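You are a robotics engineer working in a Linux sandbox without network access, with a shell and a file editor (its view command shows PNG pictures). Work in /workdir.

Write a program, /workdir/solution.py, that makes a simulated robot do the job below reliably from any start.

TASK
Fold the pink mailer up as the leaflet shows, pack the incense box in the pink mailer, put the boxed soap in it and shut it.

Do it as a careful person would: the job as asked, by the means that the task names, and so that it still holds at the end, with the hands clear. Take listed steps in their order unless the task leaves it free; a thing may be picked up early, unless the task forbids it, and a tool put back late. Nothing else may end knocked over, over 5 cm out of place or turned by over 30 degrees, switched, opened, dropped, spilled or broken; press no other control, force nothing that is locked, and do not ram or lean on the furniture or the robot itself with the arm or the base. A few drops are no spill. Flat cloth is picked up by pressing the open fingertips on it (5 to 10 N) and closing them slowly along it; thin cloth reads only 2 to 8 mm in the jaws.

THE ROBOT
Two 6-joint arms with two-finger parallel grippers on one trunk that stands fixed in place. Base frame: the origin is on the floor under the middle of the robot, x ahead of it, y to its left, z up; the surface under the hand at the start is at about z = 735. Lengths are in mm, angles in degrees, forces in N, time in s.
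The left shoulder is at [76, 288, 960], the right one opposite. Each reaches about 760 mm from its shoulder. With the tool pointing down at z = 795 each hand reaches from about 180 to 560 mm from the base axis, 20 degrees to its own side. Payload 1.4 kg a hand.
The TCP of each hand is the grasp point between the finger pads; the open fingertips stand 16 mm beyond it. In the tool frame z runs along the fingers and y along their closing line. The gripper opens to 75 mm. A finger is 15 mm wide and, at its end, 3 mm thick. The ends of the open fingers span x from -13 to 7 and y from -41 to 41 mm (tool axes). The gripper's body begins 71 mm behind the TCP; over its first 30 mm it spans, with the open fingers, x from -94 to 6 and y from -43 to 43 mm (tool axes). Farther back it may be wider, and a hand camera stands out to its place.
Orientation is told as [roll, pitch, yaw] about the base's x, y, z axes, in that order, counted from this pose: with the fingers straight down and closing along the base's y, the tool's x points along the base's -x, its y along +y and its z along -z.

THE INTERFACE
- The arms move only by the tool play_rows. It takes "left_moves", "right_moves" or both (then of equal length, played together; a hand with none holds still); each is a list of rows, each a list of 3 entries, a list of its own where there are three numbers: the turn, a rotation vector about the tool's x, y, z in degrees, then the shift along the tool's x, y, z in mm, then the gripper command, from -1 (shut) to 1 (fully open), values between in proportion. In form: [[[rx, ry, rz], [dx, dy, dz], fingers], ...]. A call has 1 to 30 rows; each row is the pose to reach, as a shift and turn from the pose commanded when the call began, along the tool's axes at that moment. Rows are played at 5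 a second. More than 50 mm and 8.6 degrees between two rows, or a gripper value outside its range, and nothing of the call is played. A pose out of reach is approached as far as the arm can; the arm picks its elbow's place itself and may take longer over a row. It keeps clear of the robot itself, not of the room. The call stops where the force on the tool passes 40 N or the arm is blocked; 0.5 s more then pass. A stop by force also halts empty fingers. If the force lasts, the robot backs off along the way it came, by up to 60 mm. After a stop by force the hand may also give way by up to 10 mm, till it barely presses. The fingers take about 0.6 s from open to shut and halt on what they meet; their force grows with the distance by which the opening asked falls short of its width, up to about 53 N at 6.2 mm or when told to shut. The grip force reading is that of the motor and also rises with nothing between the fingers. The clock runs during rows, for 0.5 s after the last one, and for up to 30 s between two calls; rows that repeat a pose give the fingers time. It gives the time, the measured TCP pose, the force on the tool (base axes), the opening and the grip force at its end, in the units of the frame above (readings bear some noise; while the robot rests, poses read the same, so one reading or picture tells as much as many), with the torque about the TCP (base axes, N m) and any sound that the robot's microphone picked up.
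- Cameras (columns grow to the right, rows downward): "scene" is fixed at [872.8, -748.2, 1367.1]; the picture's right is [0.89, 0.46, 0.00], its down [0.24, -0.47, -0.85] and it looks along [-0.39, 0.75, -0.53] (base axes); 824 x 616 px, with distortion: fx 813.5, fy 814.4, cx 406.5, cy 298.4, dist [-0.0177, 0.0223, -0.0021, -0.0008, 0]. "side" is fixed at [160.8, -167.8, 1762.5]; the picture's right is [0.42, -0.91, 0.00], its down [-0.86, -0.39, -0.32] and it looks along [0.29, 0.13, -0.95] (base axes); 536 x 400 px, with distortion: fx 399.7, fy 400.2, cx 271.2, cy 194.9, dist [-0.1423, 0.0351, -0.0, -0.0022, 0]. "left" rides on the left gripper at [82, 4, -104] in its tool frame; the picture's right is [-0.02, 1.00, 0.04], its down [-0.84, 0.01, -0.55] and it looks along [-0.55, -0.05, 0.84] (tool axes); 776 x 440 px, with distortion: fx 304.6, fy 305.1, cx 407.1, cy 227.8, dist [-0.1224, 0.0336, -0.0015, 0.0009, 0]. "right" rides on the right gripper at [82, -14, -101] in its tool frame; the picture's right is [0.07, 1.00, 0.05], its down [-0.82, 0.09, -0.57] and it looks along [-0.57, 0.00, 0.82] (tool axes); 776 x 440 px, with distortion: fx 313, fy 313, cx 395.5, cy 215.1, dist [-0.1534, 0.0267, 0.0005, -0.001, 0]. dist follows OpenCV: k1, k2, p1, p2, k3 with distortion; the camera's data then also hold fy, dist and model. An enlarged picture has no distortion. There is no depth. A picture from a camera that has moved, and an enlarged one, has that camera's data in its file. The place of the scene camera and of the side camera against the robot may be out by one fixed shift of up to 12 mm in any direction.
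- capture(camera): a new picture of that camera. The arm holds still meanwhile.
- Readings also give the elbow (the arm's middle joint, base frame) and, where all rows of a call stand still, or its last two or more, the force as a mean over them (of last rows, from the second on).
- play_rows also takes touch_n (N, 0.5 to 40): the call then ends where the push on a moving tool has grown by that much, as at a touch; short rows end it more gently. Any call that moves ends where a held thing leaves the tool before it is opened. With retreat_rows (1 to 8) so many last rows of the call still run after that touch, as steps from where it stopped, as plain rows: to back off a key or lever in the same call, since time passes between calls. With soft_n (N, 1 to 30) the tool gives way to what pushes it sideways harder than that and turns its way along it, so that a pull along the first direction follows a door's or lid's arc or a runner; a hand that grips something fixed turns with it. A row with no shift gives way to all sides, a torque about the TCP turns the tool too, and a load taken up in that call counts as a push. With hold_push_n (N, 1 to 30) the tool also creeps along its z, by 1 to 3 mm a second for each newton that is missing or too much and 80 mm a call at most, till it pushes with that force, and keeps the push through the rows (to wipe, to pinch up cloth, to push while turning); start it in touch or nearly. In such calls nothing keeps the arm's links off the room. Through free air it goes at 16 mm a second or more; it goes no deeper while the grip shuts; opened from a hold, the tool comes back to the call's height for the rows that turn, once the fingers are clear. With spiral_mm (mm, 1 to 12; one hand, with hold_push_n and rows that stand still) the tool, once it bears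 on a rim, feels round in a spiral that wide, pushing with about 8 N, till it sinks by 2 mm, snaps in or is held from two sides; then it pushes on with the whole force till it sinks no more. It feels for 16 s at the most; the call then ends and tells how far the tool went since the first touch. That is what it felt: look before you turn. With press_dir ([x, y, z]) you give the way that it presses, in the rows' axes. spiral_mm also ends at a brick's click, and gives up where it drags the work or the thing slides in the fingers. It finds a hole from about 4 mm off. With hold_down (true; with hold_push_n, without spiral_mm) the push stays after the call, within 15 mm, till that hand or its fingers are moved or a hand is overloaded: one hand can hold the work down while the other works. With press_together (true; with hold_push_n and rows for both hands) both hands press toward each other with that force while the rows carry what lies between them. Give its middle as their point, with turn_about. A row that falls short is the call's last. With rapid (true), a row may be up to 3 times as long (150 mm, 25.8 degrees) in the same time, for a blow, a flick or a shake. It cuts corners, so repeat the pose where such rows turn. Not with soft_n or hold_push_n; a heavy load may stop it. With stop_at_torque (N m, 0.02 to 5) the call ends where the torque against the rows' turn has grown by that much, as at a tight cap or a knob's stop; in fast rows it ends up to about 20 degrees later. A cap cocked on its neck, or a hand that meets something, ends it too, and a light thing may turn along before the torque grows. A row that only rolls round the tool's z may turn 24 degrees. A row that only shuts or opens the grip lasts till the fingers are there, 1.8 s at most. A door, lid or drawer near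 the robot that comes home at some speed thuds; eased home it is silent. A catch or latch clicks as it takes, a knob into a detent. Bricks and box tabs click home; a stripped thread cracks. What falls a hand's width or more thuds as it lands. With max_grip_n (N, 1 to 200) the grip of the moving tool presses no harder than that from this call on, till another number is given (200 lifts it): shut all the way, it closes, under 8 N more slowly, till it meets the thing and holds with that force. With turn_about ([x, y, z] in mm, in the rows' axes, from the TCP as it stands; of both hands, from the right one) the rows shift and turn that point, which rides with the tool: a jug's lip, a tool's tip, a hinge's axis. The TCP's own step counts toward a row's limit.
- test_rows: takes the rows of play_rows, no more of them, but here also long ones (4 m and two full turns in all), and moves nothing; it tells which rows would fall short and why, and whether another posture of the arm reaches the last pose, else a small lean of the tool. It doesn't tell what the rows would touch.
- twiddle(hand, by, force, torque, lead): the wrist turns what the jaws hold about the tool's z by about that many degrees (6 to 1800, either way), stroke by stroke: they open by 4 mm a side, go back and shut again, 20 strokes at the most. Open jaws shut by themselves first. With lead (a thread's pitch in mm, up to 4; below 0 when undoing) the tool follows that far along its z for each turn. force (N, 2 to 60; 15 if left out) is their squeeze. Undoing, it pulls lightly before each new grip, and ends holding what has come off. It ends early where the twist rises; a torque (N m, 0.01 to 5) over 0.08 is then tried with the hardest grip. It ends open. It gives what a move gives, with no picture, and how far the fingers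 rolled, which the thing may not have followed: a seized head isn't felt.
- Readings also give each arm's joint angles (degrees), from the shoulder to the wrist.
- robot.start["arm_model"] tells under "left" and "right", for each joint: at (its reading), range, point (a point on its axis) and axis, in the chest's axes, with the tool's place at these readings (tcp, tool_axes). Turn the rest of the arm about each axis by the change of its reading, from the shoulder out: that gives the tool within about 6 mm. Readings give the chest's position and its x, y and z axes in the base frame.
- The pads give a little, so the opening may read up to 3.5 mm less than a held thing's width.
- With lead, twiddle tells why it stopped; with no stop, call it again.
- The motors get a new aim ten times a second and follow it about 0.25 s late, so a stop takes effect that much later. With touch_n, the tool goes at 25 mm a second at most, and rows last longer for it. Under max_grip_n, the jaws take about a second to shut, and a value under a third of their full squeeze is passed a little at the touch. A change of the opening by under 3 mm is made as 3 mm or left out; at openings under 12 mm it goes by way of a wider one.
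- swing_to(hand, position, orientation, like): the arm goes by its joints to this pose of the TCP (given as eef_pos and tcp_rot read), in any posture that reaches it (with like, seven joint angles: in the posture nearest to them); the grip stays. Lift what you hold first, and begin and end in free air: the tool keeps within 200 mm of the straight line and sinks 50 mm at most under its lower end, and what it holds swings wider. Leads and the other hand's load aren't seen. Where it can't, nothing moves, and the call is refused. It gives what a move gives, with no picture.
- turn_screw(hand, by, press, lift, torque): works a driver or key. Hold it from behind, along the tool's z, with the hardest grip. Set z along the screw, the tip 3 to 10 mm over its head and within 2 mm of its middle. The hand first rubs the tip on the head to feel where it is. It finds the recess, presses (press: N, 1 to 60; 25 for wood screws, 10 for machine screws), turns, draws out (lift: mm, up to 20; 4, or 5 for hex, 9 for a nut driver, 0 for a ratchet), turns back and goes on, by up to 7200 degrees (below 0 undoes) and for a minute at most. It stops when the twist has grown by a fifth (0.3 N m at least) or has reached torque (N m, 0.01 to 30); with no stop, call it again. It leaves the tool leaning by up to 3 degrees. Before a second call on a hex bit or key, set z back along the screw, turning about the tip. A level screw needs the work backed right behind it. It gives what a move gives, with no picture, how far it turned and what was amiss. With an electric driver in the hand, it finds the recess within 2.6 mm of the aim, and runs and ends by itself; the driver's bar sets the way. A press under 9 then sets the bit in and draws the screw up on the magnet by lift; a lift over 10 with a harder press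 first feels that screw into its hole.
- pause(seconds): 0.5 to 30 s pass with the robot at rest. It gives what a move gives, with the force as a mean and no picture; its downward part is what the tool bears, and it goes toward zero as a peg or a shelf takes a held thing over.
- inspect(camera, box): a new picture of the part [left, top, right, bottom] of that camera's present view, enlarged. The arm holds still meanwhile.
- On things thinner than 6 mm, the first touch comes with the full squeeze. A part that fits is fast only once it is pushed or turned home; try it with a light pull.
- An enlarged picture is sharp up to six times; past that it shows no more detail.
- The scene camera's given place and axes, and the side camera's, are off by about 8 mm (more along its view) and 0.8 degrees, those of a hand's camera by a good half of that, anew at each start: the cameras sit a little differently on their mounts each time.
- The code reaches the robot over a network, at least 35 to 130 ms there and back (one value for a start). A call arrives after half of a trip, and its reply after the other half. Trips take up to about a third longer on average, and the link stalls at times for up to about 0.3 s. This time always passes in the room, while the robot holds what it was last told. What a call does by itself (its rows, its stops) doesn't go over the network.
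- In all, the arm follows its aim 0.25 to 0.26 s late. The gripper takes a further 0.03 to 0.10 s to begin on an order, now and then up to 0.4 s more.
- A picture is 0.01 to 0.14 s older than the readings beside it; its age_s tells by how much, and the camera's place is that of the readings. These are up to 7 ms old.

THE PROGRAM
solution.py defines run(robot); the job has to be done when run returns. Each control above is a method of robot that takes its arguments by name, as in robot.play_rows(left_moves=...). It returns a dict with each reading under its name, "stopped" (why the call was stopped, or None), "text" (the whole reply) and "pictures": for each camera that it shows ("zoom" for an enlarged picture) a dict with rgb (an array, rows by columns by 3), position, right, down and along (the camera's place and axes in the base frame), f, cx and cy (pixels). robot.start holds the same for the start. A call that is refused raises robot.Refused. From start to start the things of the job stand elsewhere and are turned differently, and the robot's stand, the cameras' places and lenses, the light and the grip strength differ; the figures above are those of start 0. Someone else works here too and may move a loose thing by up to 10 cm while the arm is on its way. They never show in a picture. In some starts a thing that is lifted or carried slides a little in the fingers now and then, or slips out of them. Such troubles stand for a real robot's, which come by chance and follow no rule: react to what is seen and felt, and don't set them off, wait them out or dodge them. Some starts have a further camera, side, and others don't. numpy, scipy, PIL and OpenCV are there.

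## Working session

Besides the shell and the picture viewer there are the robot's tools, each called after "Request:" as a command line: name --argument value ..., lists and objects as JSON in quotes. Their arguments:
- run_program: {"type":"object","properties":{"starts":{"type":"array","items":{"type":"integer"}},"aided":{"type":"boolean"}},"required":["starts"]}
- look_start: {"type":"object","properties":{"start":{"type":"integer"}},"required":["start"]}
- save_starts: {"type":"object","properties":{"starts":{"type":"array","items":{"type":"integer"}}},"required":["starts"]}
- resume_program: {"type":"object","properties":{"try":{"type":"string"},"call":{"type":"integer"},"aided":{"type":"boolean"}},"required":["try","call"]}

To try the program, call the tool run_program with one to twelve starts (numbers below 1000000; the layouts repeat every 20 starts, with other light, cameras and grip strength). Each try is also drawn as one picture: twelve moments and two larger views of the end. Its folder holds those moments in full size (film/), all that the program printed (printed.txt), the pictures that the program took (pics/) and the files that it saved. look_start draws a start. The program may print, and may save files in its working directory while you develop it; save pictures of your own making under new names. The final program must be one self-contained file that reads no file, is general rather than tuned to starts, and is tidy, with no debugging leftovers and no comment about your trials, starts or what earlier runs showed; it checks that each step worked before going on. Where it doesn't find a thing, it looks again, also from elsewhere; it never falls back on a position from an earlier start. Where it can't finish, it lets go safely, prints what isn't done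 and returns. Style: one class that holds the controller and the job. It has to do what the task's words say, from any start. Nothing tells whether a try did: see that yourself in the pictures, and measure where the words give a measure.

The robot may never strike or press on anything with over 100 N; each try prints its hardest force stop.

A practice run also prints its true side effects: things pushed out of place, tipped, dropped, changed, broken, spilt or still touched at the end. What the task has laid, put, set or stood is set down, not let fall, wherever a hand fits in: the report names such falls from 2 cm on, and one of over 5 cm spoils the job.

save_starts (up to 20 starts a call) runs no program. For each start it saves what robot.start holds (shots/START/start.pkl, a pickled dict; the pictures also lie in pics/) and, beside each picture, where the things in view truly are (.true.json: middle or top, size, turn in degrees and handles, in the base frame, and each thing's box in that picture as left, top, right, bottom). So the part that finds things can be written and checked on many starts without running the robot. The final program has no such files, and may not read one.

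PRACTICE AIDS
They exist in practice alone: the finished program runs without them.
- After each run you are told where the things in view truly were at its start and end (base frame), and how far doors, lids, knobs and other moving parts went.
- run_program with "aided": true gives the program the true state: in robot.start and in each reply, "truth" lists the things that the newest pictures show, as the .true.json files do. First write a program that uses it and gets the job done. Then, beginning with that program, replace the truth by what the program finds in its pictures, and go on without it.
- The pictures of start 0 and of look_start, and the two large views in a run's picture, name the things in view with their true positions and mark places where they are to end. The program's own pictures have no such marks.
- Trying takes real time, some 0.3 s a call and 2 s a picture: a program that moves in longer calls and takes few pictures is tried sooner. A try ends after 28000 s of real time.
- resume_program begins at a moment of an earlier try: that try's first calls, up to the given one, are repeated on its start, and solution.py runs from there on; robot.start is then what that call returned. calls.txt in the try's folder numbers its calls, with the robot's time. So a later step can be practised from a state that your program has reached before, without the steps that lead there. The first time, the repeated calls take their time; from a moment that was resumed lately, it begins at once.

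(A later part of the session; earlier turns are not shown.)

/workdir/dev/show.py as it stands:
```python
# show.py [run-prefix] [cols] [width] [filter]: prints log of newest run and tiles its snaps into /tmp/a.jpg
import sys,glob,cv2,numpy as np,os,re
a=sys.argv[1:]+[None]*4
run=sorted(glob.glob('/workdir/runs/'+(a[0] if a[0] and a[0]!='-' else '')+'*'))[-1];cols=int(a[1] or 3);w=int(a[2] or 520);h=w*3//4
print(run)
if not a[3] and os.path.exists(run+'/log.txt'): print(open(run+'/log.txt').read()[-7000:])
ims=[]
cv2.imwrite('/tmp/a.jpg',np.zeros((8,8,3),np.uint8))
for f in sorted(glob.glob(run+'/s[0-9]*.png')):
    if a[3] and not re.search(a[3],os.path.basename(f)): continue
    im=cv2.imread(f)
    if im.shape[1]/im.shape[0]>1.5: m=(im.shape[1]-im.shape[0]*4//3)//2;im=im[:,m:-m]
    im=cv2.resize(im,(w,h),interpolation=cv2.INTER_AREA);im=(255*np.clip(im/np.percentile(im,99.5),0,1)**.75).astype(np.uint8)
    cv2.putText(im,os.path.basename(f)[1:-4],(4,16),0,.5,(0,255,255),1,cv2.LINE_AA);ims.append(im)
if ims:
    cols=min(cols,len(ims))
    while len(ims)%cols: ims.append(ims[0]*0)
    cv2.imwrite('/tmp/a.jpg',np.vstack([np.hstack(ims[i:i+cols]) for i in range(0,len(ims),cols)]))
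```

```bash
cd /workdir && python3 dev/show.py - 4 480
```

```text
/workdir/runs/044_start14
[435.7, 106.5, 808.6]
d35 [436, 16, 745] y-92 t0 F:90 B:90 lid:8? tuck:1? Lfe:80 Lbe:80 Rfe:89 Rbe:90? Ro:88 Rt:9 Ri:130 | L -79.7,0.1,50.7 e -2.7,0.1,-0.3 F -2,-2,19 w24.6 g0 | R 80.3,-3.7,28.0 e 5.9,-17.7,-13.7 F -0,-1,2 w42.0 g1
d55 Ro:90 Rt:10 Ri:141 | R 83.1,-0.3,24.4 e 4.0,-14.3,-8.4 F -1,-1,1 w31.5 g1
  ! 367 play_rows {'stopped': 'stopped in row 4 (right hand): the held thing left the tool; the commanded pose is now the measured one'}
stopped in row 4 (right hand): the held thing left the tool; the commanded pose is now the measured one [0.8, 0.0, -0.6] [-0.5, 0.0, 0.4] [438.6, 103.8, 818.9]
(83, 24, 24, 2) [438, 17, 745] y-90 t0 Rt:30 Ri:132 | L -78.3,4.0,57.3 e -1.3,4.0,6.3 F 0,-0,0 w25.6 g0 | R 87.5,5.7,20.8 e 4.5,-8.3,-3.2 F 2,-2,2 w23.1 g4
(83, 16, 24, 4) [441, 18, 745] y-90 t0 Rt:32 | R 85.0,8.2,16.9 e 2.0,-5.8,0.9 F 0,-2,3 w23.1 g3
(83, 12, 24, 12) [440, 18, 745] y-90 t0 Rt:34 Ri:130 | R 85.6,5.3,11.8 e 2.6,-8.7,-0.2 F -0,-2,15 w22.9 g2
(87, 12, 16, 12) Rt:42 Ri:129 | R 87.3,5.1,11.8 e 0.3,-8.9,-0.2 F -1,-1,11 w17.0 g10
(90, 12, 6, 14) Rt:51 Ri:126 | R 90.9,3.8,10.1 e 0.9,-10.2,-1.9 F -1,-2,13 w10.9 g16
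rolled Rt:52
== mark rolledright call 374 t 589.5
eased [440, 15, 745] y-90 t0 F:86 lid:7 Lbe:78 Rt:48 Ri:122 | R 90.3,-1.5,4.8 e 0.3,-15.5,-7.2 F -1,-0,14 w19.7 g0
opened [443, 7, 746] y-88 t1 F:85 B:87 Lfe:79 Rfe:88 Ro:80 Rt:26 Ri:95 | R 85.8,9.8,20.8 e 3.8,-4.2,-1.2 F 1,-1,0 w60.3 g1
off [445, -6, 794] y-88 t26 B:85? Lfe:77 Lbe:76 Lo:19 Lt:4 Li:3 Rfe:86 Rbe:85 Ro:60 Rt:23 Ri:93 | R 84.9,11.6,108.1 e 2.9,-2.4,-1.9 F -1,-1,-2 w60.5 g2
== mark locked call 379 t 593.6
[0.0, -0.4, 1.7] [439.1, 105.5, 815.1]
[-0.8, 0.2, 1.0] [439.1, 105.5, 815.1]
real time 30 calls 380
```

View /tmp/a.jpg

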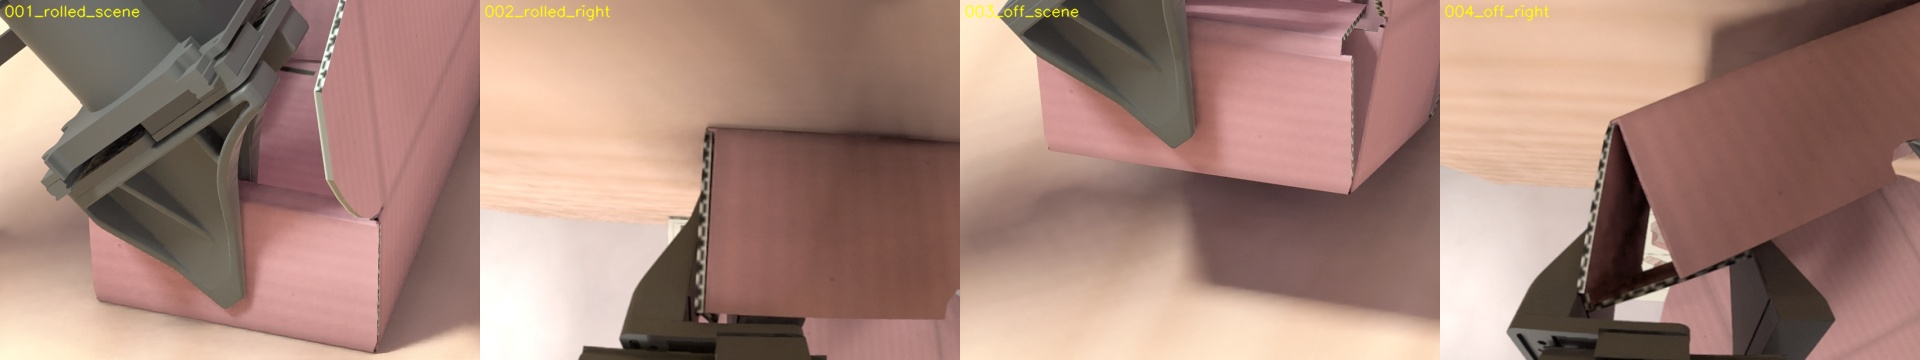

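```bash
cd /workdir && wc -l dev/*.py
```

```text
   25 dev/base0.py
    9 dev/build.py
   41 dev/cal0.py
   41 dev/cal1.py
   28 dev/cal2.py
   11 dev/cam.py
   66 dev/dry.py
    4 dev/e.py
   59 dev/fit0.py
   77 dev/harness.py
    5 dev/lib.py
  208 dev/p1_geom.py
  192 dev/p2_vision.py
  282 dev/p3_ctrl.py
  251 dev/p4_job.py
   34 dev/shapes.py
   18 dev/show.py
 1351 total
```

```bash
cd /workdir && cat dev/p1_geom.py dev/p3_ctrl.py
```

```text
"""Folds the pink mailer, packs the incense box and the soap, and shuts the lid.

Lengths are in mm, angles in degrees. The table frame is the base frame, levelled, with z = 0
on the table top. The mailer's frame has its origin under the middle of its floor, u to its
right and v towards the lid. A hand's pose is a 4 x 4 matrix at the ends of its fingers.
"""
import re
from types import SimpleNamespace

import cv2
import numpy as np
from scipy.ndimage import gaussian_filter1d
from scipy.spatial.transform import Rotation

HANDS = ("left", "right")
SIDE = {"left": -1, "right": 1}
OTHER = {"left": "right", "right": "left"}


# ---------------------------------------------------------------- rigid motions

def turn(vector):
    """The rotation matrix of a rotation vector."""
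    return cv2.Rodrigues(np.radians(np.asarray(vector, float)))[0]


def turn_vector(matrix):
    return Rotation.from_matrix(matrix[:3, :3]).as_rotvec(degrees=True)


def frame(position=(0, 0, 0), axes=np.eye(3)):
    pose = np.eye(4)
    pose[:3, :3], pose[:3, 3] = axes, position
    return pose


def about(point, vector):
    """The motion that turns by a rotation vector about a point."""
    axes = turn(vector)
    return frame(point - axes @ point, axes)


def on_table(x, y, yaw):
    return frame((x, y, 0), turn((0, 0, yaw)))


def heading(pose):
    return np.degrees(np.arctan2(pose[1, 0], pose[0, 0]))


def inverse(pose):
    return frame(-pose[:3, 3] @ pose[:3, :3], pose[:3, :3].T)


def carry(pose, points):
    return np.asarray(points, float) @ pose[:3, :3].T + pose[:3, 3]


def difference(goal, pose):
    """The shift and the turn that lead from pose to goal."""
    return np.r_[goal[:3, 3] - pose[:3, 3], turn_vector(goal[:3, :3] @ pose[:3, :3].T)]


def nudged(pose, step):
    return frame(pose[:3, 3] + step[:3], turn(step[3:]) @ pose[:3, :3])


def sin(angle):
    return np.sin(np.radians(angle))


def cos(angle):
    return np.cos(np.radians(angle))


def wrapped(angle, period=360):
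    return (angle + period / 2) % period - period / 2


def solve(residuals, start, spread, scale, rounds=3, centre=None):
    """Robust Gauss-Newton fit, with a prior of the given spread round centre."""
    x = np.array(start, float)
    centre = x.copy() if centre is None else centre
    prior = np.asarray(spread, float) ** -2.0
    for _ in range(rounds):
        r = residuals(x)
        slope = np.array([(residuals(x + 0.01 * e) - r) / 0.01 for e in np.eye(len(x))]).T
        step = np.zeros(len(x))
        for width in (4, 2, 1, 1):
            weighted = slope.T / (1 + ((r + slope @ step) / (scale * width)) ** 2)
            step = -np.linalg.solve(weighted @ slope + np.diag(prior),
                                    weighted @ r + prior * (x - centre))
        x += step
    return x


# ---------------------------------------------------------------- the arms

JOINTS = [0, 1, 3, 4, 5, 6]
DOWN = np.diag([-1.0, 1.0, -1.0])
FINGER_END = frame((0, 0, 14.5))
OPENING = 75.0
FRICTION_LAG = np.array([0.19, 0.35, 0.25, 0.25, 0.25, 0.23])
STIFFNESS = np.radians([80.0, 80.0, 80.0, 10.0, 10.0, 10.0])
GIVE = np.array([0.1, 0.08, 0.05, 0.3, 0.3, 0.3])


def chain(model, angles):
    """The TCP's pose in the chest's frame, with each joint's axis and a point on it."""
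    axes, shift = np.eye(3), np.zeros(3)
    directions, points = np.empty((6, 3)), np.empty((6, 3))
    for j in range(6):
        directions[j], points[j] = axes @ model.axis[j], axes @ model.point[j] + shift
        axes = axes @ turn(model.axis[j] * (angles[j] - model.at[j]))
        shift = points[j] - axes @ model.point[j]
    return frame(shift, axes) @ model.tool, directions, points


def jacobian(point, directions, points):
    """Shift of a point and turn of the tool for each degree of each joint."""
    return np.r_[np.radians(np.cross(directions, point - points)).T, directions.T]


def weight_torques(tool, directions, points):
    """A rough figure of the torque (N m) that the arm's own weight puts on each joint."""
    centres = np.array([points[0], (points[1] + points[2]) / 2, (points[2] + points[3]) / 2,
                        points[4], points[5], carry(tool, (-44, 0, -90))])
    weights = 9.81e-3 * np.array([0, 1.3, 1.0, 0.45, 0.35, 0.7])[:, None]
    moment = (np.cumsum((weights * centres)[::-1], 0) - np.cumsum(weights[::-1], 0) * points[::-1])[::-1]
    return directions[:, 1] * moment[:, 0] - directions[:, 0] * moment[:, 1]


# ---------------------------------------------------------------- the mailer

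CARD = 3.0
YIELD = 20.0
BLANK_EDGES = [
    [(12, -121.7), (90, -121.7)],
    [(92, -120), (120, -118), (145.3, -104.3), (145.3, -66)],
    [(147, -60.7), (156, -60.7)],
    [(158, -56.8), (224.5, -53.5), (224.5, -43)],
    [(224.5, -19), (224.5, 19)],
    [(224.5, 43), (224.5, 53.5), (158, 56.8)],
    [(156, 60.7), (147, 60.7)],
    [(145.3, 66), (145.3, 104.3), (120, 118), (92, 120)],
    [(90, 125.6), (100, 130), (113, 140.7), (126, 156), (136.1, 173), (136.1, 211), (83, 229.8)],
    [(77.6, 238), (77.6, 271), (75, 281), (67, 290), (56, 292.7), (0, 292.7)],
]
SLOT_EDGES = [[(84.9, v), (84.9, v + 24.5), (89.3, v + 24.5), (89.3, v), (84.9, v)] for v in (-43.5, 19)]


def along(lines, gap):
    """Points along lines that run anticlockwise round the card, with outward normals."""
    points, normals = [], []
    for line in lines:
        for a, b in zip(np.array(line[:-1], float), np.array(line[1:], float)):
            length = np.linalg.norm(b - a)
            count = max(1, int(length / gap))
            for t in (np.arange(count) + 0.5) / count:
                points.append([*(a + t * (b - a)), CARD])
                normals.append([(b[1] - a[1]) / length, (a[0] - b[0]) / length, 0])
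    return np.array(points), np.array(normals)


def edge_points(lines, gap=3.0):
    """Like along(), for the right half's edges and their mirror images."""
    return [np.r_[half, half * (-1, 1, 1)] for half in along(lines, gap)]


def panel_table():
    """For each panel: its parent, a point and the axis of its crease, and its outline when flat."""
    def both(half):
        return half + [(-u, v) for u, v in half[::-1]]

    panels = {"floor": (None, (0, 59), (-1, 0), both([(93.3, -59), (93.3, 59)])),
              "front": ("floor", (0, -59), (-1, 0), both([(90, -121.7), (90, -59)])),
              "back": ("floor", (0, 59), (1, 0), both([(90, 59), (90, 122)])),
              "lid": ("back", (0, 122), (1, 0), both([(82.3, 122), (82.3, 236.8)])),
              "tuck": ("lid", (0, 236.8), (1, 0), both([(77.6, 236.8), (77.6, 271), (75, 281), (67, 290), (56, 292.7)]))}
    ear = [(90, 61.5), (145.3, 61.5), (145.3, 104.3), (120, 118), (90, 120)]
    wing = [(82.3, 124), (90, 125.6), (100, 130), (113, 140.7), (126, 156), (136.1, 173), (136.1, 211), (82.3, 230)]
    for hand, s in SIDE.items():
        for name, parent, outline in [
                ("front ear", "front", [(u, -v) for u, v in ear[::-1]]), ("back ear", "back", ear), ("wing", "lid", wing),
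                ("outer", "floor", [(93.3, -60.7), (156.2, -60.7), (156.2, 60.7), (93.3, 60.7)]),
                ("top", hand + " outer", [(156.2, -57), (163, -57), (163, 57), (156.2, 57)]),
                ("inner", hand + " top", [(163, -56.6), (224.5, -53.5), (224.5, 53.5), (163, 56.6)])]:
            panels[f"{hand} {name}"] = (parent, (s * outline[0][0], 0), (0, -s), [(s * u, v) for u, v in outline[::s]])
    return {name: SimpleNamespace(parent=parent, point=np.array([*point, CARD / 2]), axis=np.array([*axis, 0.0]),
                                  outline=np.c_[outline, np.full(len(outline), CARD / 2)],
                                  rim=along([outline + outline[:1]], 3.0))
            for name, (parent, point, axis, outline) in panels.items()}


PANELS = panel_table()


def sided(hand, name):
    return name if name in PANELS else f"{hand} {name}"


def panel_pose(name, folds):
    """The motion that takes a panel from the flat blank to its place at these fold angles."""
    panel = PANELS[name]
    own = about(panel.point, panel.axis * folds.get(name, 0))
    return own if panel.parent is None else panel_pose(panel.parent, folds) @ own


# ---------------------------------------------------------------- the job

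def hand_pose(position, yaw=0.0, lean=(0.0, 0.0)):
    """Fingers down at a position, the gripper's nose towards yaw, its body leaning by (x, y)."""
    forward, aside, _ = np.array([*lean, 0]) @ turn((0, 0, yaw))
    return frame(position, turn((0, 0, yaw)) @ turn((-aside, 0, 0)) @ turn((0, forward, 0)) @ DOWN)


def stop(pose, opening=None, push=(0, 0, 0), offset=0.0):
    """A point of a hand's way: pose, opening, and the force to press with, offset along the jaws."""
    return SimpleNamespace(pose=pose, opening=opening, push=np.array(push, float), offset=offset)


class Interrupted(Exception):
    """A move ended early."""


class Packer:
    """Controls the two arms and does the job."""

    def __init__(self, robot):
        self.robot = robot
        self.reading = robot.start
        self.chest = frame(robot.start["chest position"])
        self.levelling = np.array([0.0, -0.75, 0.0])
        self.arms = {hand: self.new_arm(hand) for hand in HANDS}
        self.fixed = {name: frame((0, 0, -735)) @ told_pose(picture)
                      for name, picture in robot.start["pictures"].items() if name not in HANDS}
        self.lenses = dict(robot.start["pictures"])
        self.mailer, self.folds = None, {}
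        for hand in HANDS:
            self.adopt_reading(hand)

    # ------------------------------------------------------------ where the arms are

    def new_arm(self, hand):
        told = self.reading["arm_model"][hand]
        model = SimpleNamespace(tool=frame(told["tcp"], Rotation.from_matrix(np.transpose(told["tool_axes"])).as_matrix()),
                                **{key: np.array(told[key], float)[JOINTS] for key in ("at", "range", "point", "axis")})
        camera = inverse(self.read_tcp(hand) @ FINGER_END) @ told_pose(self.reading["pictures"][hand])
        return SimpleNamespace(model=model, camera=camera, offsets=np.zeros(6), give=GIVE, trim=np.zeros(6),
                               way=np.zeros(6), opening=OPENING, push=np.zeros(3))

    def read_tcp(self, hand):
        axes = Rotation.from_euler("xyz", self.reading[hand + "_tcp_rot"], degrees=True).as_matrix()
        return frame(self.reading[hand + "_eef_pos"], axes @ DOWN)

    def read_angles(self, hand):
        """The joints' angles, sharpened by the finer position reading, less the first joint's play."""
        arm = self.arms[hand]
        angles = np.array(self.reading[hand + "_joint angles"])[JOINTS]
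        tool, directions, points = chain(arm.model, angles)
        miss = difference(inverse(self.chest) @ self.read_tcp(hand), tool)[:3]
        angles += np.linalg.lstsq(jacobian(tool[:3, 3], directions, points)[:3], miss, rcond=None)[0]
        angles[0] -= 0.13 * arm.way[0]
        return angles

    def true_chain(self, hand, angles):
        """The hand's true pose in the table frame at these angles, and its Jacobian."""
        arm = self.arms[hand]
        sag = arm.give * weight_torques(*chain(arm.model, angles))
        tool, directions, points = chain(arm.model, angles + arm.offsets + sag)
        level = (frame((0, 0, self.levelling[2] - 735)) @ about(np.array([400, 0, 735]), [*self.levelling[:2], 0])
                 @ self.chest)
        pose = level @ tool @ FINGER_END
        return pose, jacobian(pose[:3, 3], directions @ level[:3, :3].T, carry(level, points))

    def where(self, hand):
        return self.true_chain(hand, self.read_angles(hand))[0]

    def angles_for(self, hand, pose, angles):
        """Joint angles for a pose; at a joint's end the hand's turn gives way before its place."""
        low, high = self.arms[hand].model.range.T + [[2, 2, 16, 3, 3, 2], [-2, -2, -2, -3, -3, -2]]
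        weights = np.array([1, 1, 1, 0.4, 0.4, 0.4])
        angles = np.clip(angles, low, high)
        for _ in range(25):
            reached, slope = self.true_chain(hand, angles)
            miss, free = difference(pose, reached) * weights, np.ones(6)
            for _ in range(3):
                usable = slope * weights[:, None] * free
                step = np.linalg.solve(usable.T @ usable + 1e-3 * np.eye(6), usable.T @ miss)
                free[((angles <= low) & (step < 0)) | ((angles >= high) & (step > 0))] = 0
            angles = np.clip(angles + step / max(1, np.abs(step).max() / 10), low, high)
            if np.abs(step).max() < 0.05:
                break
        return angles, slope

    def adopt_reading(self, hand):
        """Takes the hand's present pose for its command, as the robot does after a stop."""
        arm = self.arms[hand]
        arm.command, arm.angles, arm.goal = self.read_tcp(hand), self.read_angles(hand), self.where(hand)
        arm.push = np.zeros(3)

    # ------------------------------------------------------------ moving

    def command_for(self, hand, point):
        """The TCP command that brings the soft, sticky arm to a point of its way."""
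        arm = self.arms[hand]
        angles, slope = self.angles_for(hand, point.pose, arm.angles)
        arm.way = np.clip(arm.way + (angles - arm.angles) / 0.1, -1, 1)
        arm.angles, arm.goal, arm.opening, arm.push = angles, point.pose, point.opening, point.push
        torque = np.cross(point.offset * point.pose[:3, 1], point.push)
        strain = (np.degrees(point.push @ slope[:3]) + torque @ slope[3:]) / 1000 / STIFFNESS
        lag = FRICTION_LAG + [0.13, 0, 0, 0, 0, 0]
        arm.aim = np.clip(angles + arm.trim + lag * arm.way + strain, *(arm.model.range.T + [[0.5], [-0.5]]))
        return self.chest @ chain(arm.model, arm.aim)[0]

    def move(self, speed=30.0, grip=None, **ways):
        """Takes the hands through their stops together, at most speed mm a row; grip limits the squeeze."""
        ways = {hand: way if isinstance(way, list) else [way] for hand, way in ways.items()}
        commands = {hand: [] for hand in ways}
        for k in range(max(map(len, ways.values()))):
            legs = {}
            for hand, way in ways.items():
                arm, end = self.arms[hand], way[min(k, len(way) - 1)]
                legs[hand] = (stop(arm.goal, arm.opening, arm.push), end, difference(end.pose, arm.goal))
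            count = 1 + int(max(max(np.linalg.norm(step[:3]) / speed, np.linalg.norm(step[3:]) / min(7, speed),
                                    (np.linalg.norm(end.push) - np.linalg.norm(begin.push)) / 3)
                                for begin, end, step in legs.values()))
            for hand, (begin, end, step) in legs.items():
                opening = begin.opening if end.opening is None else end.opening
                for t in np.arange(1, count + 1) / count:
                    point = stop(nudged(begin.pose, t * step), begin.opening + t * (opening - begin.opening),
                                 begin.push + t * (end.push - begin.push), end.offset)
                    commands[hand].append((self.command_for(hand, point), point.opening))
        self.play(commands, {"max_grip_n": grip} if grip else {})

    def play(self, commands, options):
        """Plays TCP commands as rows."""
        queue, last = [], {hand: self.arms[hand].command for hand in commands}
        for entries in zip(*commands.values()):
            steps = {hand: difference(pose, last[hand]) for hand, (pose, _) in zip(commands, entries)}
            count = 1 + int(max(max(np.linalg.norm(s[:3]) / 48, np.linalg.norm(s[3:]) / 8) for s in steps.values()))
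            for t in np.arange(1, count + 1) / count:
                queue.append({hand: (nudged(last[hand], t * steps[hand]), opening)
                              for hand, (_, opening) in zip(commands, entries)})
            last = {hand: pose for hand, (pose, _) in queue[-1].items()}
        while queue:
            rows = {hand + "_moves": [] for hand in commands}
            for hand in commands:
                back = inverse(self.arms[hand].command)
                for entry in queue[:20]:
                    self.arms[hand].command, opening = entry[hand]
                    step = back @ self.arms[hand].command
                    rows[hand + "_moves"].append([turn_vector(step).tolist(), step[:3, 3].tolist(),
                                                  float(np.clip(2 * opening / OPENING - 1, -1, 1))])
            self.reading = self.robot.play_rows(**rows, **options)
            why = self.reading["stopped"] or ""
            if "left the tool" in why:
                self.note(why, self.reading["left_force"], self.reading["right_force"], self.reading["left_eef_pos"])
                rest = queue[int(re.search(r"row (\d+)", why)[1]) - 1:]
                for hand in commands:
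                    self.arms[hand].command = self.read_tcp(hand)
                return self.play({hand: [entry[hand] for entry in rest] for hand in commands}, options)
            if why or any("out of reach" in key for key in self.reading):
                for hand in commands:
                    self.adopt_reading(hand)
                    self.anchor(hand)
                raise Interrupted
            del queue[:20]

    def go(self, hand, way, speed=30.0, grip=None):
        self.move(speed, grip, **{hand: way})

    def width(self, hand):
        return self.reading[hand + "_grip_width"]

    def settle(self, *hands, within=0.6, rounds=4):
        """Trims the commands of hands that are in free air till they stand at their goals."""
        for _ in range(rounds):
            ways = {}
            for hand in hands:
                arm = self.arms[hand]
                if np.linalg.norm(difference(arm.goal, self.where(hand))[:3]) > within:
                    short = np.clip(arm.angles - self.read_angles(hand), -2.5, 2.5)
                    short[np.abs(short) < 0.04] = 0
                    arm.trim = np.clip(arm.trim + 0.9 * short, -4, 4)
                    arm.way = np.where(short, np.sign(short), arm.way)
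                    ways[hand] = [stop(arm.goal)] * 2
            if not ways:
                break
            self.move(**ways)

    def parking(self, hand):
        return hand_pose((300, -SIDE[hand] * 330, 200))

    def anchor(self, hand):
        """Gives the present command anew as an absolute pose, so that it is known exactly."""
        command = self.arms[hand].command
        angles = Rotation.from_matrix(command[:3, :3] @ DOWN).as_euler("xyz", degrees=True)
        self.reading = self.robot.swing_to(hand=hand, position=command[:3, 3].tolist(), orientation=angles.tolist())

    def park(self, *hands):
        self.move(45, **{hand: stop(self.parking(hand)) for hand in hands})

    # ------------------------------------------------------------ calibration on the flat blank

    def capture(self, camera):
        return self.robot.capture(camera=camera)["pictures"][camera]

    def camera_pose(self, camera):
        return self.where(camera) @ self.arms[camera].camera if camera in HANDS else self.fixed[camera]

    def zoom(self, camera, points):
        """An enlarged picture of some points from a fixed camera, and the turn of its view."""
        lens = self.lenses[camera]
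        size = np.array(lens["rgb"].shape[1::-1])
        pixels = project(lens, self.fixed[camera], points)
        half = size * np.clip(np.max(np.ptp(pixels, axis=0) / size), 0.17, 0.98) / 2
        middle = np.clip((pixels.min(0) + pixels.max(0)) / 2, half, size - half)
        box = [int(v) for v in np.r_[middle - half, middle + half]]
        picture = self.robot.inspect(camera=camera, box=box)["pictures"]["zoom"]
        return picture, self.fixed[camera] @ inverse(told_pose(lens)) @ told_pose(picture)

    def find_blank(self):
        """The flat blank's rough place, from every camera that shows it."""
        found = []
        for camera, picture in self.lenses.items():
            pose = self.camera_pose(camera)
            score, place = search_blank(picture, pose)
            found.append((score, place))
        self.mailer = max(found, key=lambda f: f[0])[1]

    def blank_view(self, hand):
        """The hand camera's pose in the blank's frame, with the joint angles and the picture."""
        picture, camera = self.capture(hand), self.camera_pose(hand)
        seen, agreeing = fit_flat_blank(picture, inverse(self.mailer) @ camera)
        if agreeing < 200:
            seen, agreeing = max((seen, agreeing), fit_flat_blank(picture, inverse(search_blank(picture, camera)[1]) @ camera),
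                                 key=lambda fit: fit[1])
        return SimpleNamespace(hand=hand, angles=self.read_angles(hand), camera=seen, good=agreeing > 130, picture=picture,
                               agreeing=agreeing)

    def calibrate(self):
        """Finds the joints' errors, the cameras' places and the table from views of the flat blank."""
        views, apexes = [], {}
        x, y = np.clip(self.mailer[:2, 3], (330, -50), (370, 50))
        for hand in HANDS:
            s = SIDE[hand]
            for dx, out, z, yaw, lean in [(-20, 70, 150, 0, (0, 0)), (20, 120, 70, -40, (-15, 0)),
                                          (-70, 20, 60, -10, (0, 30)), (40, -20, 70, 30, (-25, 20)),
                                          (0, 60, 60, 60, (5, 0)), (30, 150, 80, 100, (0, 25)),
                                          (-60, 90, 60, 50, (-25, 0))]:
                self.go(hand, stop(hand_pose((x + dx, y - s * out, z), s * yaw, (lean[0], -s * lean[1]))), 45)
                self.settle(hand, within=0, rounds=1)
                views.append(self.blank_view(hand))
            self.go(hand, [stop(frame((0, 0, 80)) @ self.arms[hand].goal), stop(self.parking(hand))], 45)
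            light = np.mean([view.picture["rgb"].sum(2) for view in views if view.hand == hand], 0).astype(np.float32)
            guesses = project(self.lenses[hand], FINGER_END @ self.arms[hand].camera, APEXES)
            apexes[hand] = [find_apex(light, guess) for guess in guesses]
        self.note("views", [view.agreeing for view in views], apexes)
        self.fit_arms([view for view in views if view.good], apexes)
        outline = carry(self.mailer, edge_points(BLANK_EDGES, 20)[0] * 1.2)
        for camera, pose in self.fixed.items():
            picture, view = self.zoom(camera, outline)
            seen, agreeing = fit_flat_blank(picture, inverse(search_blank(picture, view)[1]) @ view, (15, 8, 5, 3, 3))
            self.fixed[camera] = self.mailer @ seen @ inverse(view) @ pose
            self.note(camera, agreeing, difference(self.fixed[camera], pose))

    def fit_arms(self, views, apexes):
        cameras = {hand: self.arms[hand].camera for hand in HANDS}

        def misses(x):
            self.levelling, self.mailer = x[:3], on_table(*x[3:6])
            result = []
            for hand, part in zip(HANDS, x[6:].reshape(2, 18)):
                arm = self.arms[hand]
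                arm.offsets, arm.give, arm.camera = part[:6], part[6:12], nudged(cameras[hand], part[12:])
                pixels = project(self.lenses[hand], FINGER_END @ arm.camera, APEXES)
                result += [(pixel - apex) / 0.4 for pixel, apex in zip(pixels, apexes[hand]) if apex is not None]
            for view in views:
                seen = self.mailer @ view.camera @ inverse(self.arms[view.hand].camera)
                result.append(difference(seen, self.true_chain(view.hand, view.angles)[0]) / np.repeat([0.45, 0.12], 3))
            return np.concatenate(result)

        start = np.r_[self.levelling, self.mailer[:2, 3], heading(self.mailer), np.tile(np.r_[[0] * 6, GIVE, [0] * 6], 2)]
        spread = np.r_[0.3, 0.5, 10, 50, 50, 10,
                       np.tile(np.repeat([0.7, 2.0, 0.06, 0.25, 3.5, 0.5], 3), 2)]
        best = solve(misses, start, spread, 30.0, rounds=2)
        best = solve(misses, best, spread, 2.5, rounds=2, centre=start)
        self.note("calibration", np.sqrt(np.mean(misses(best) ** 2)), best.round(2).tolist())
```

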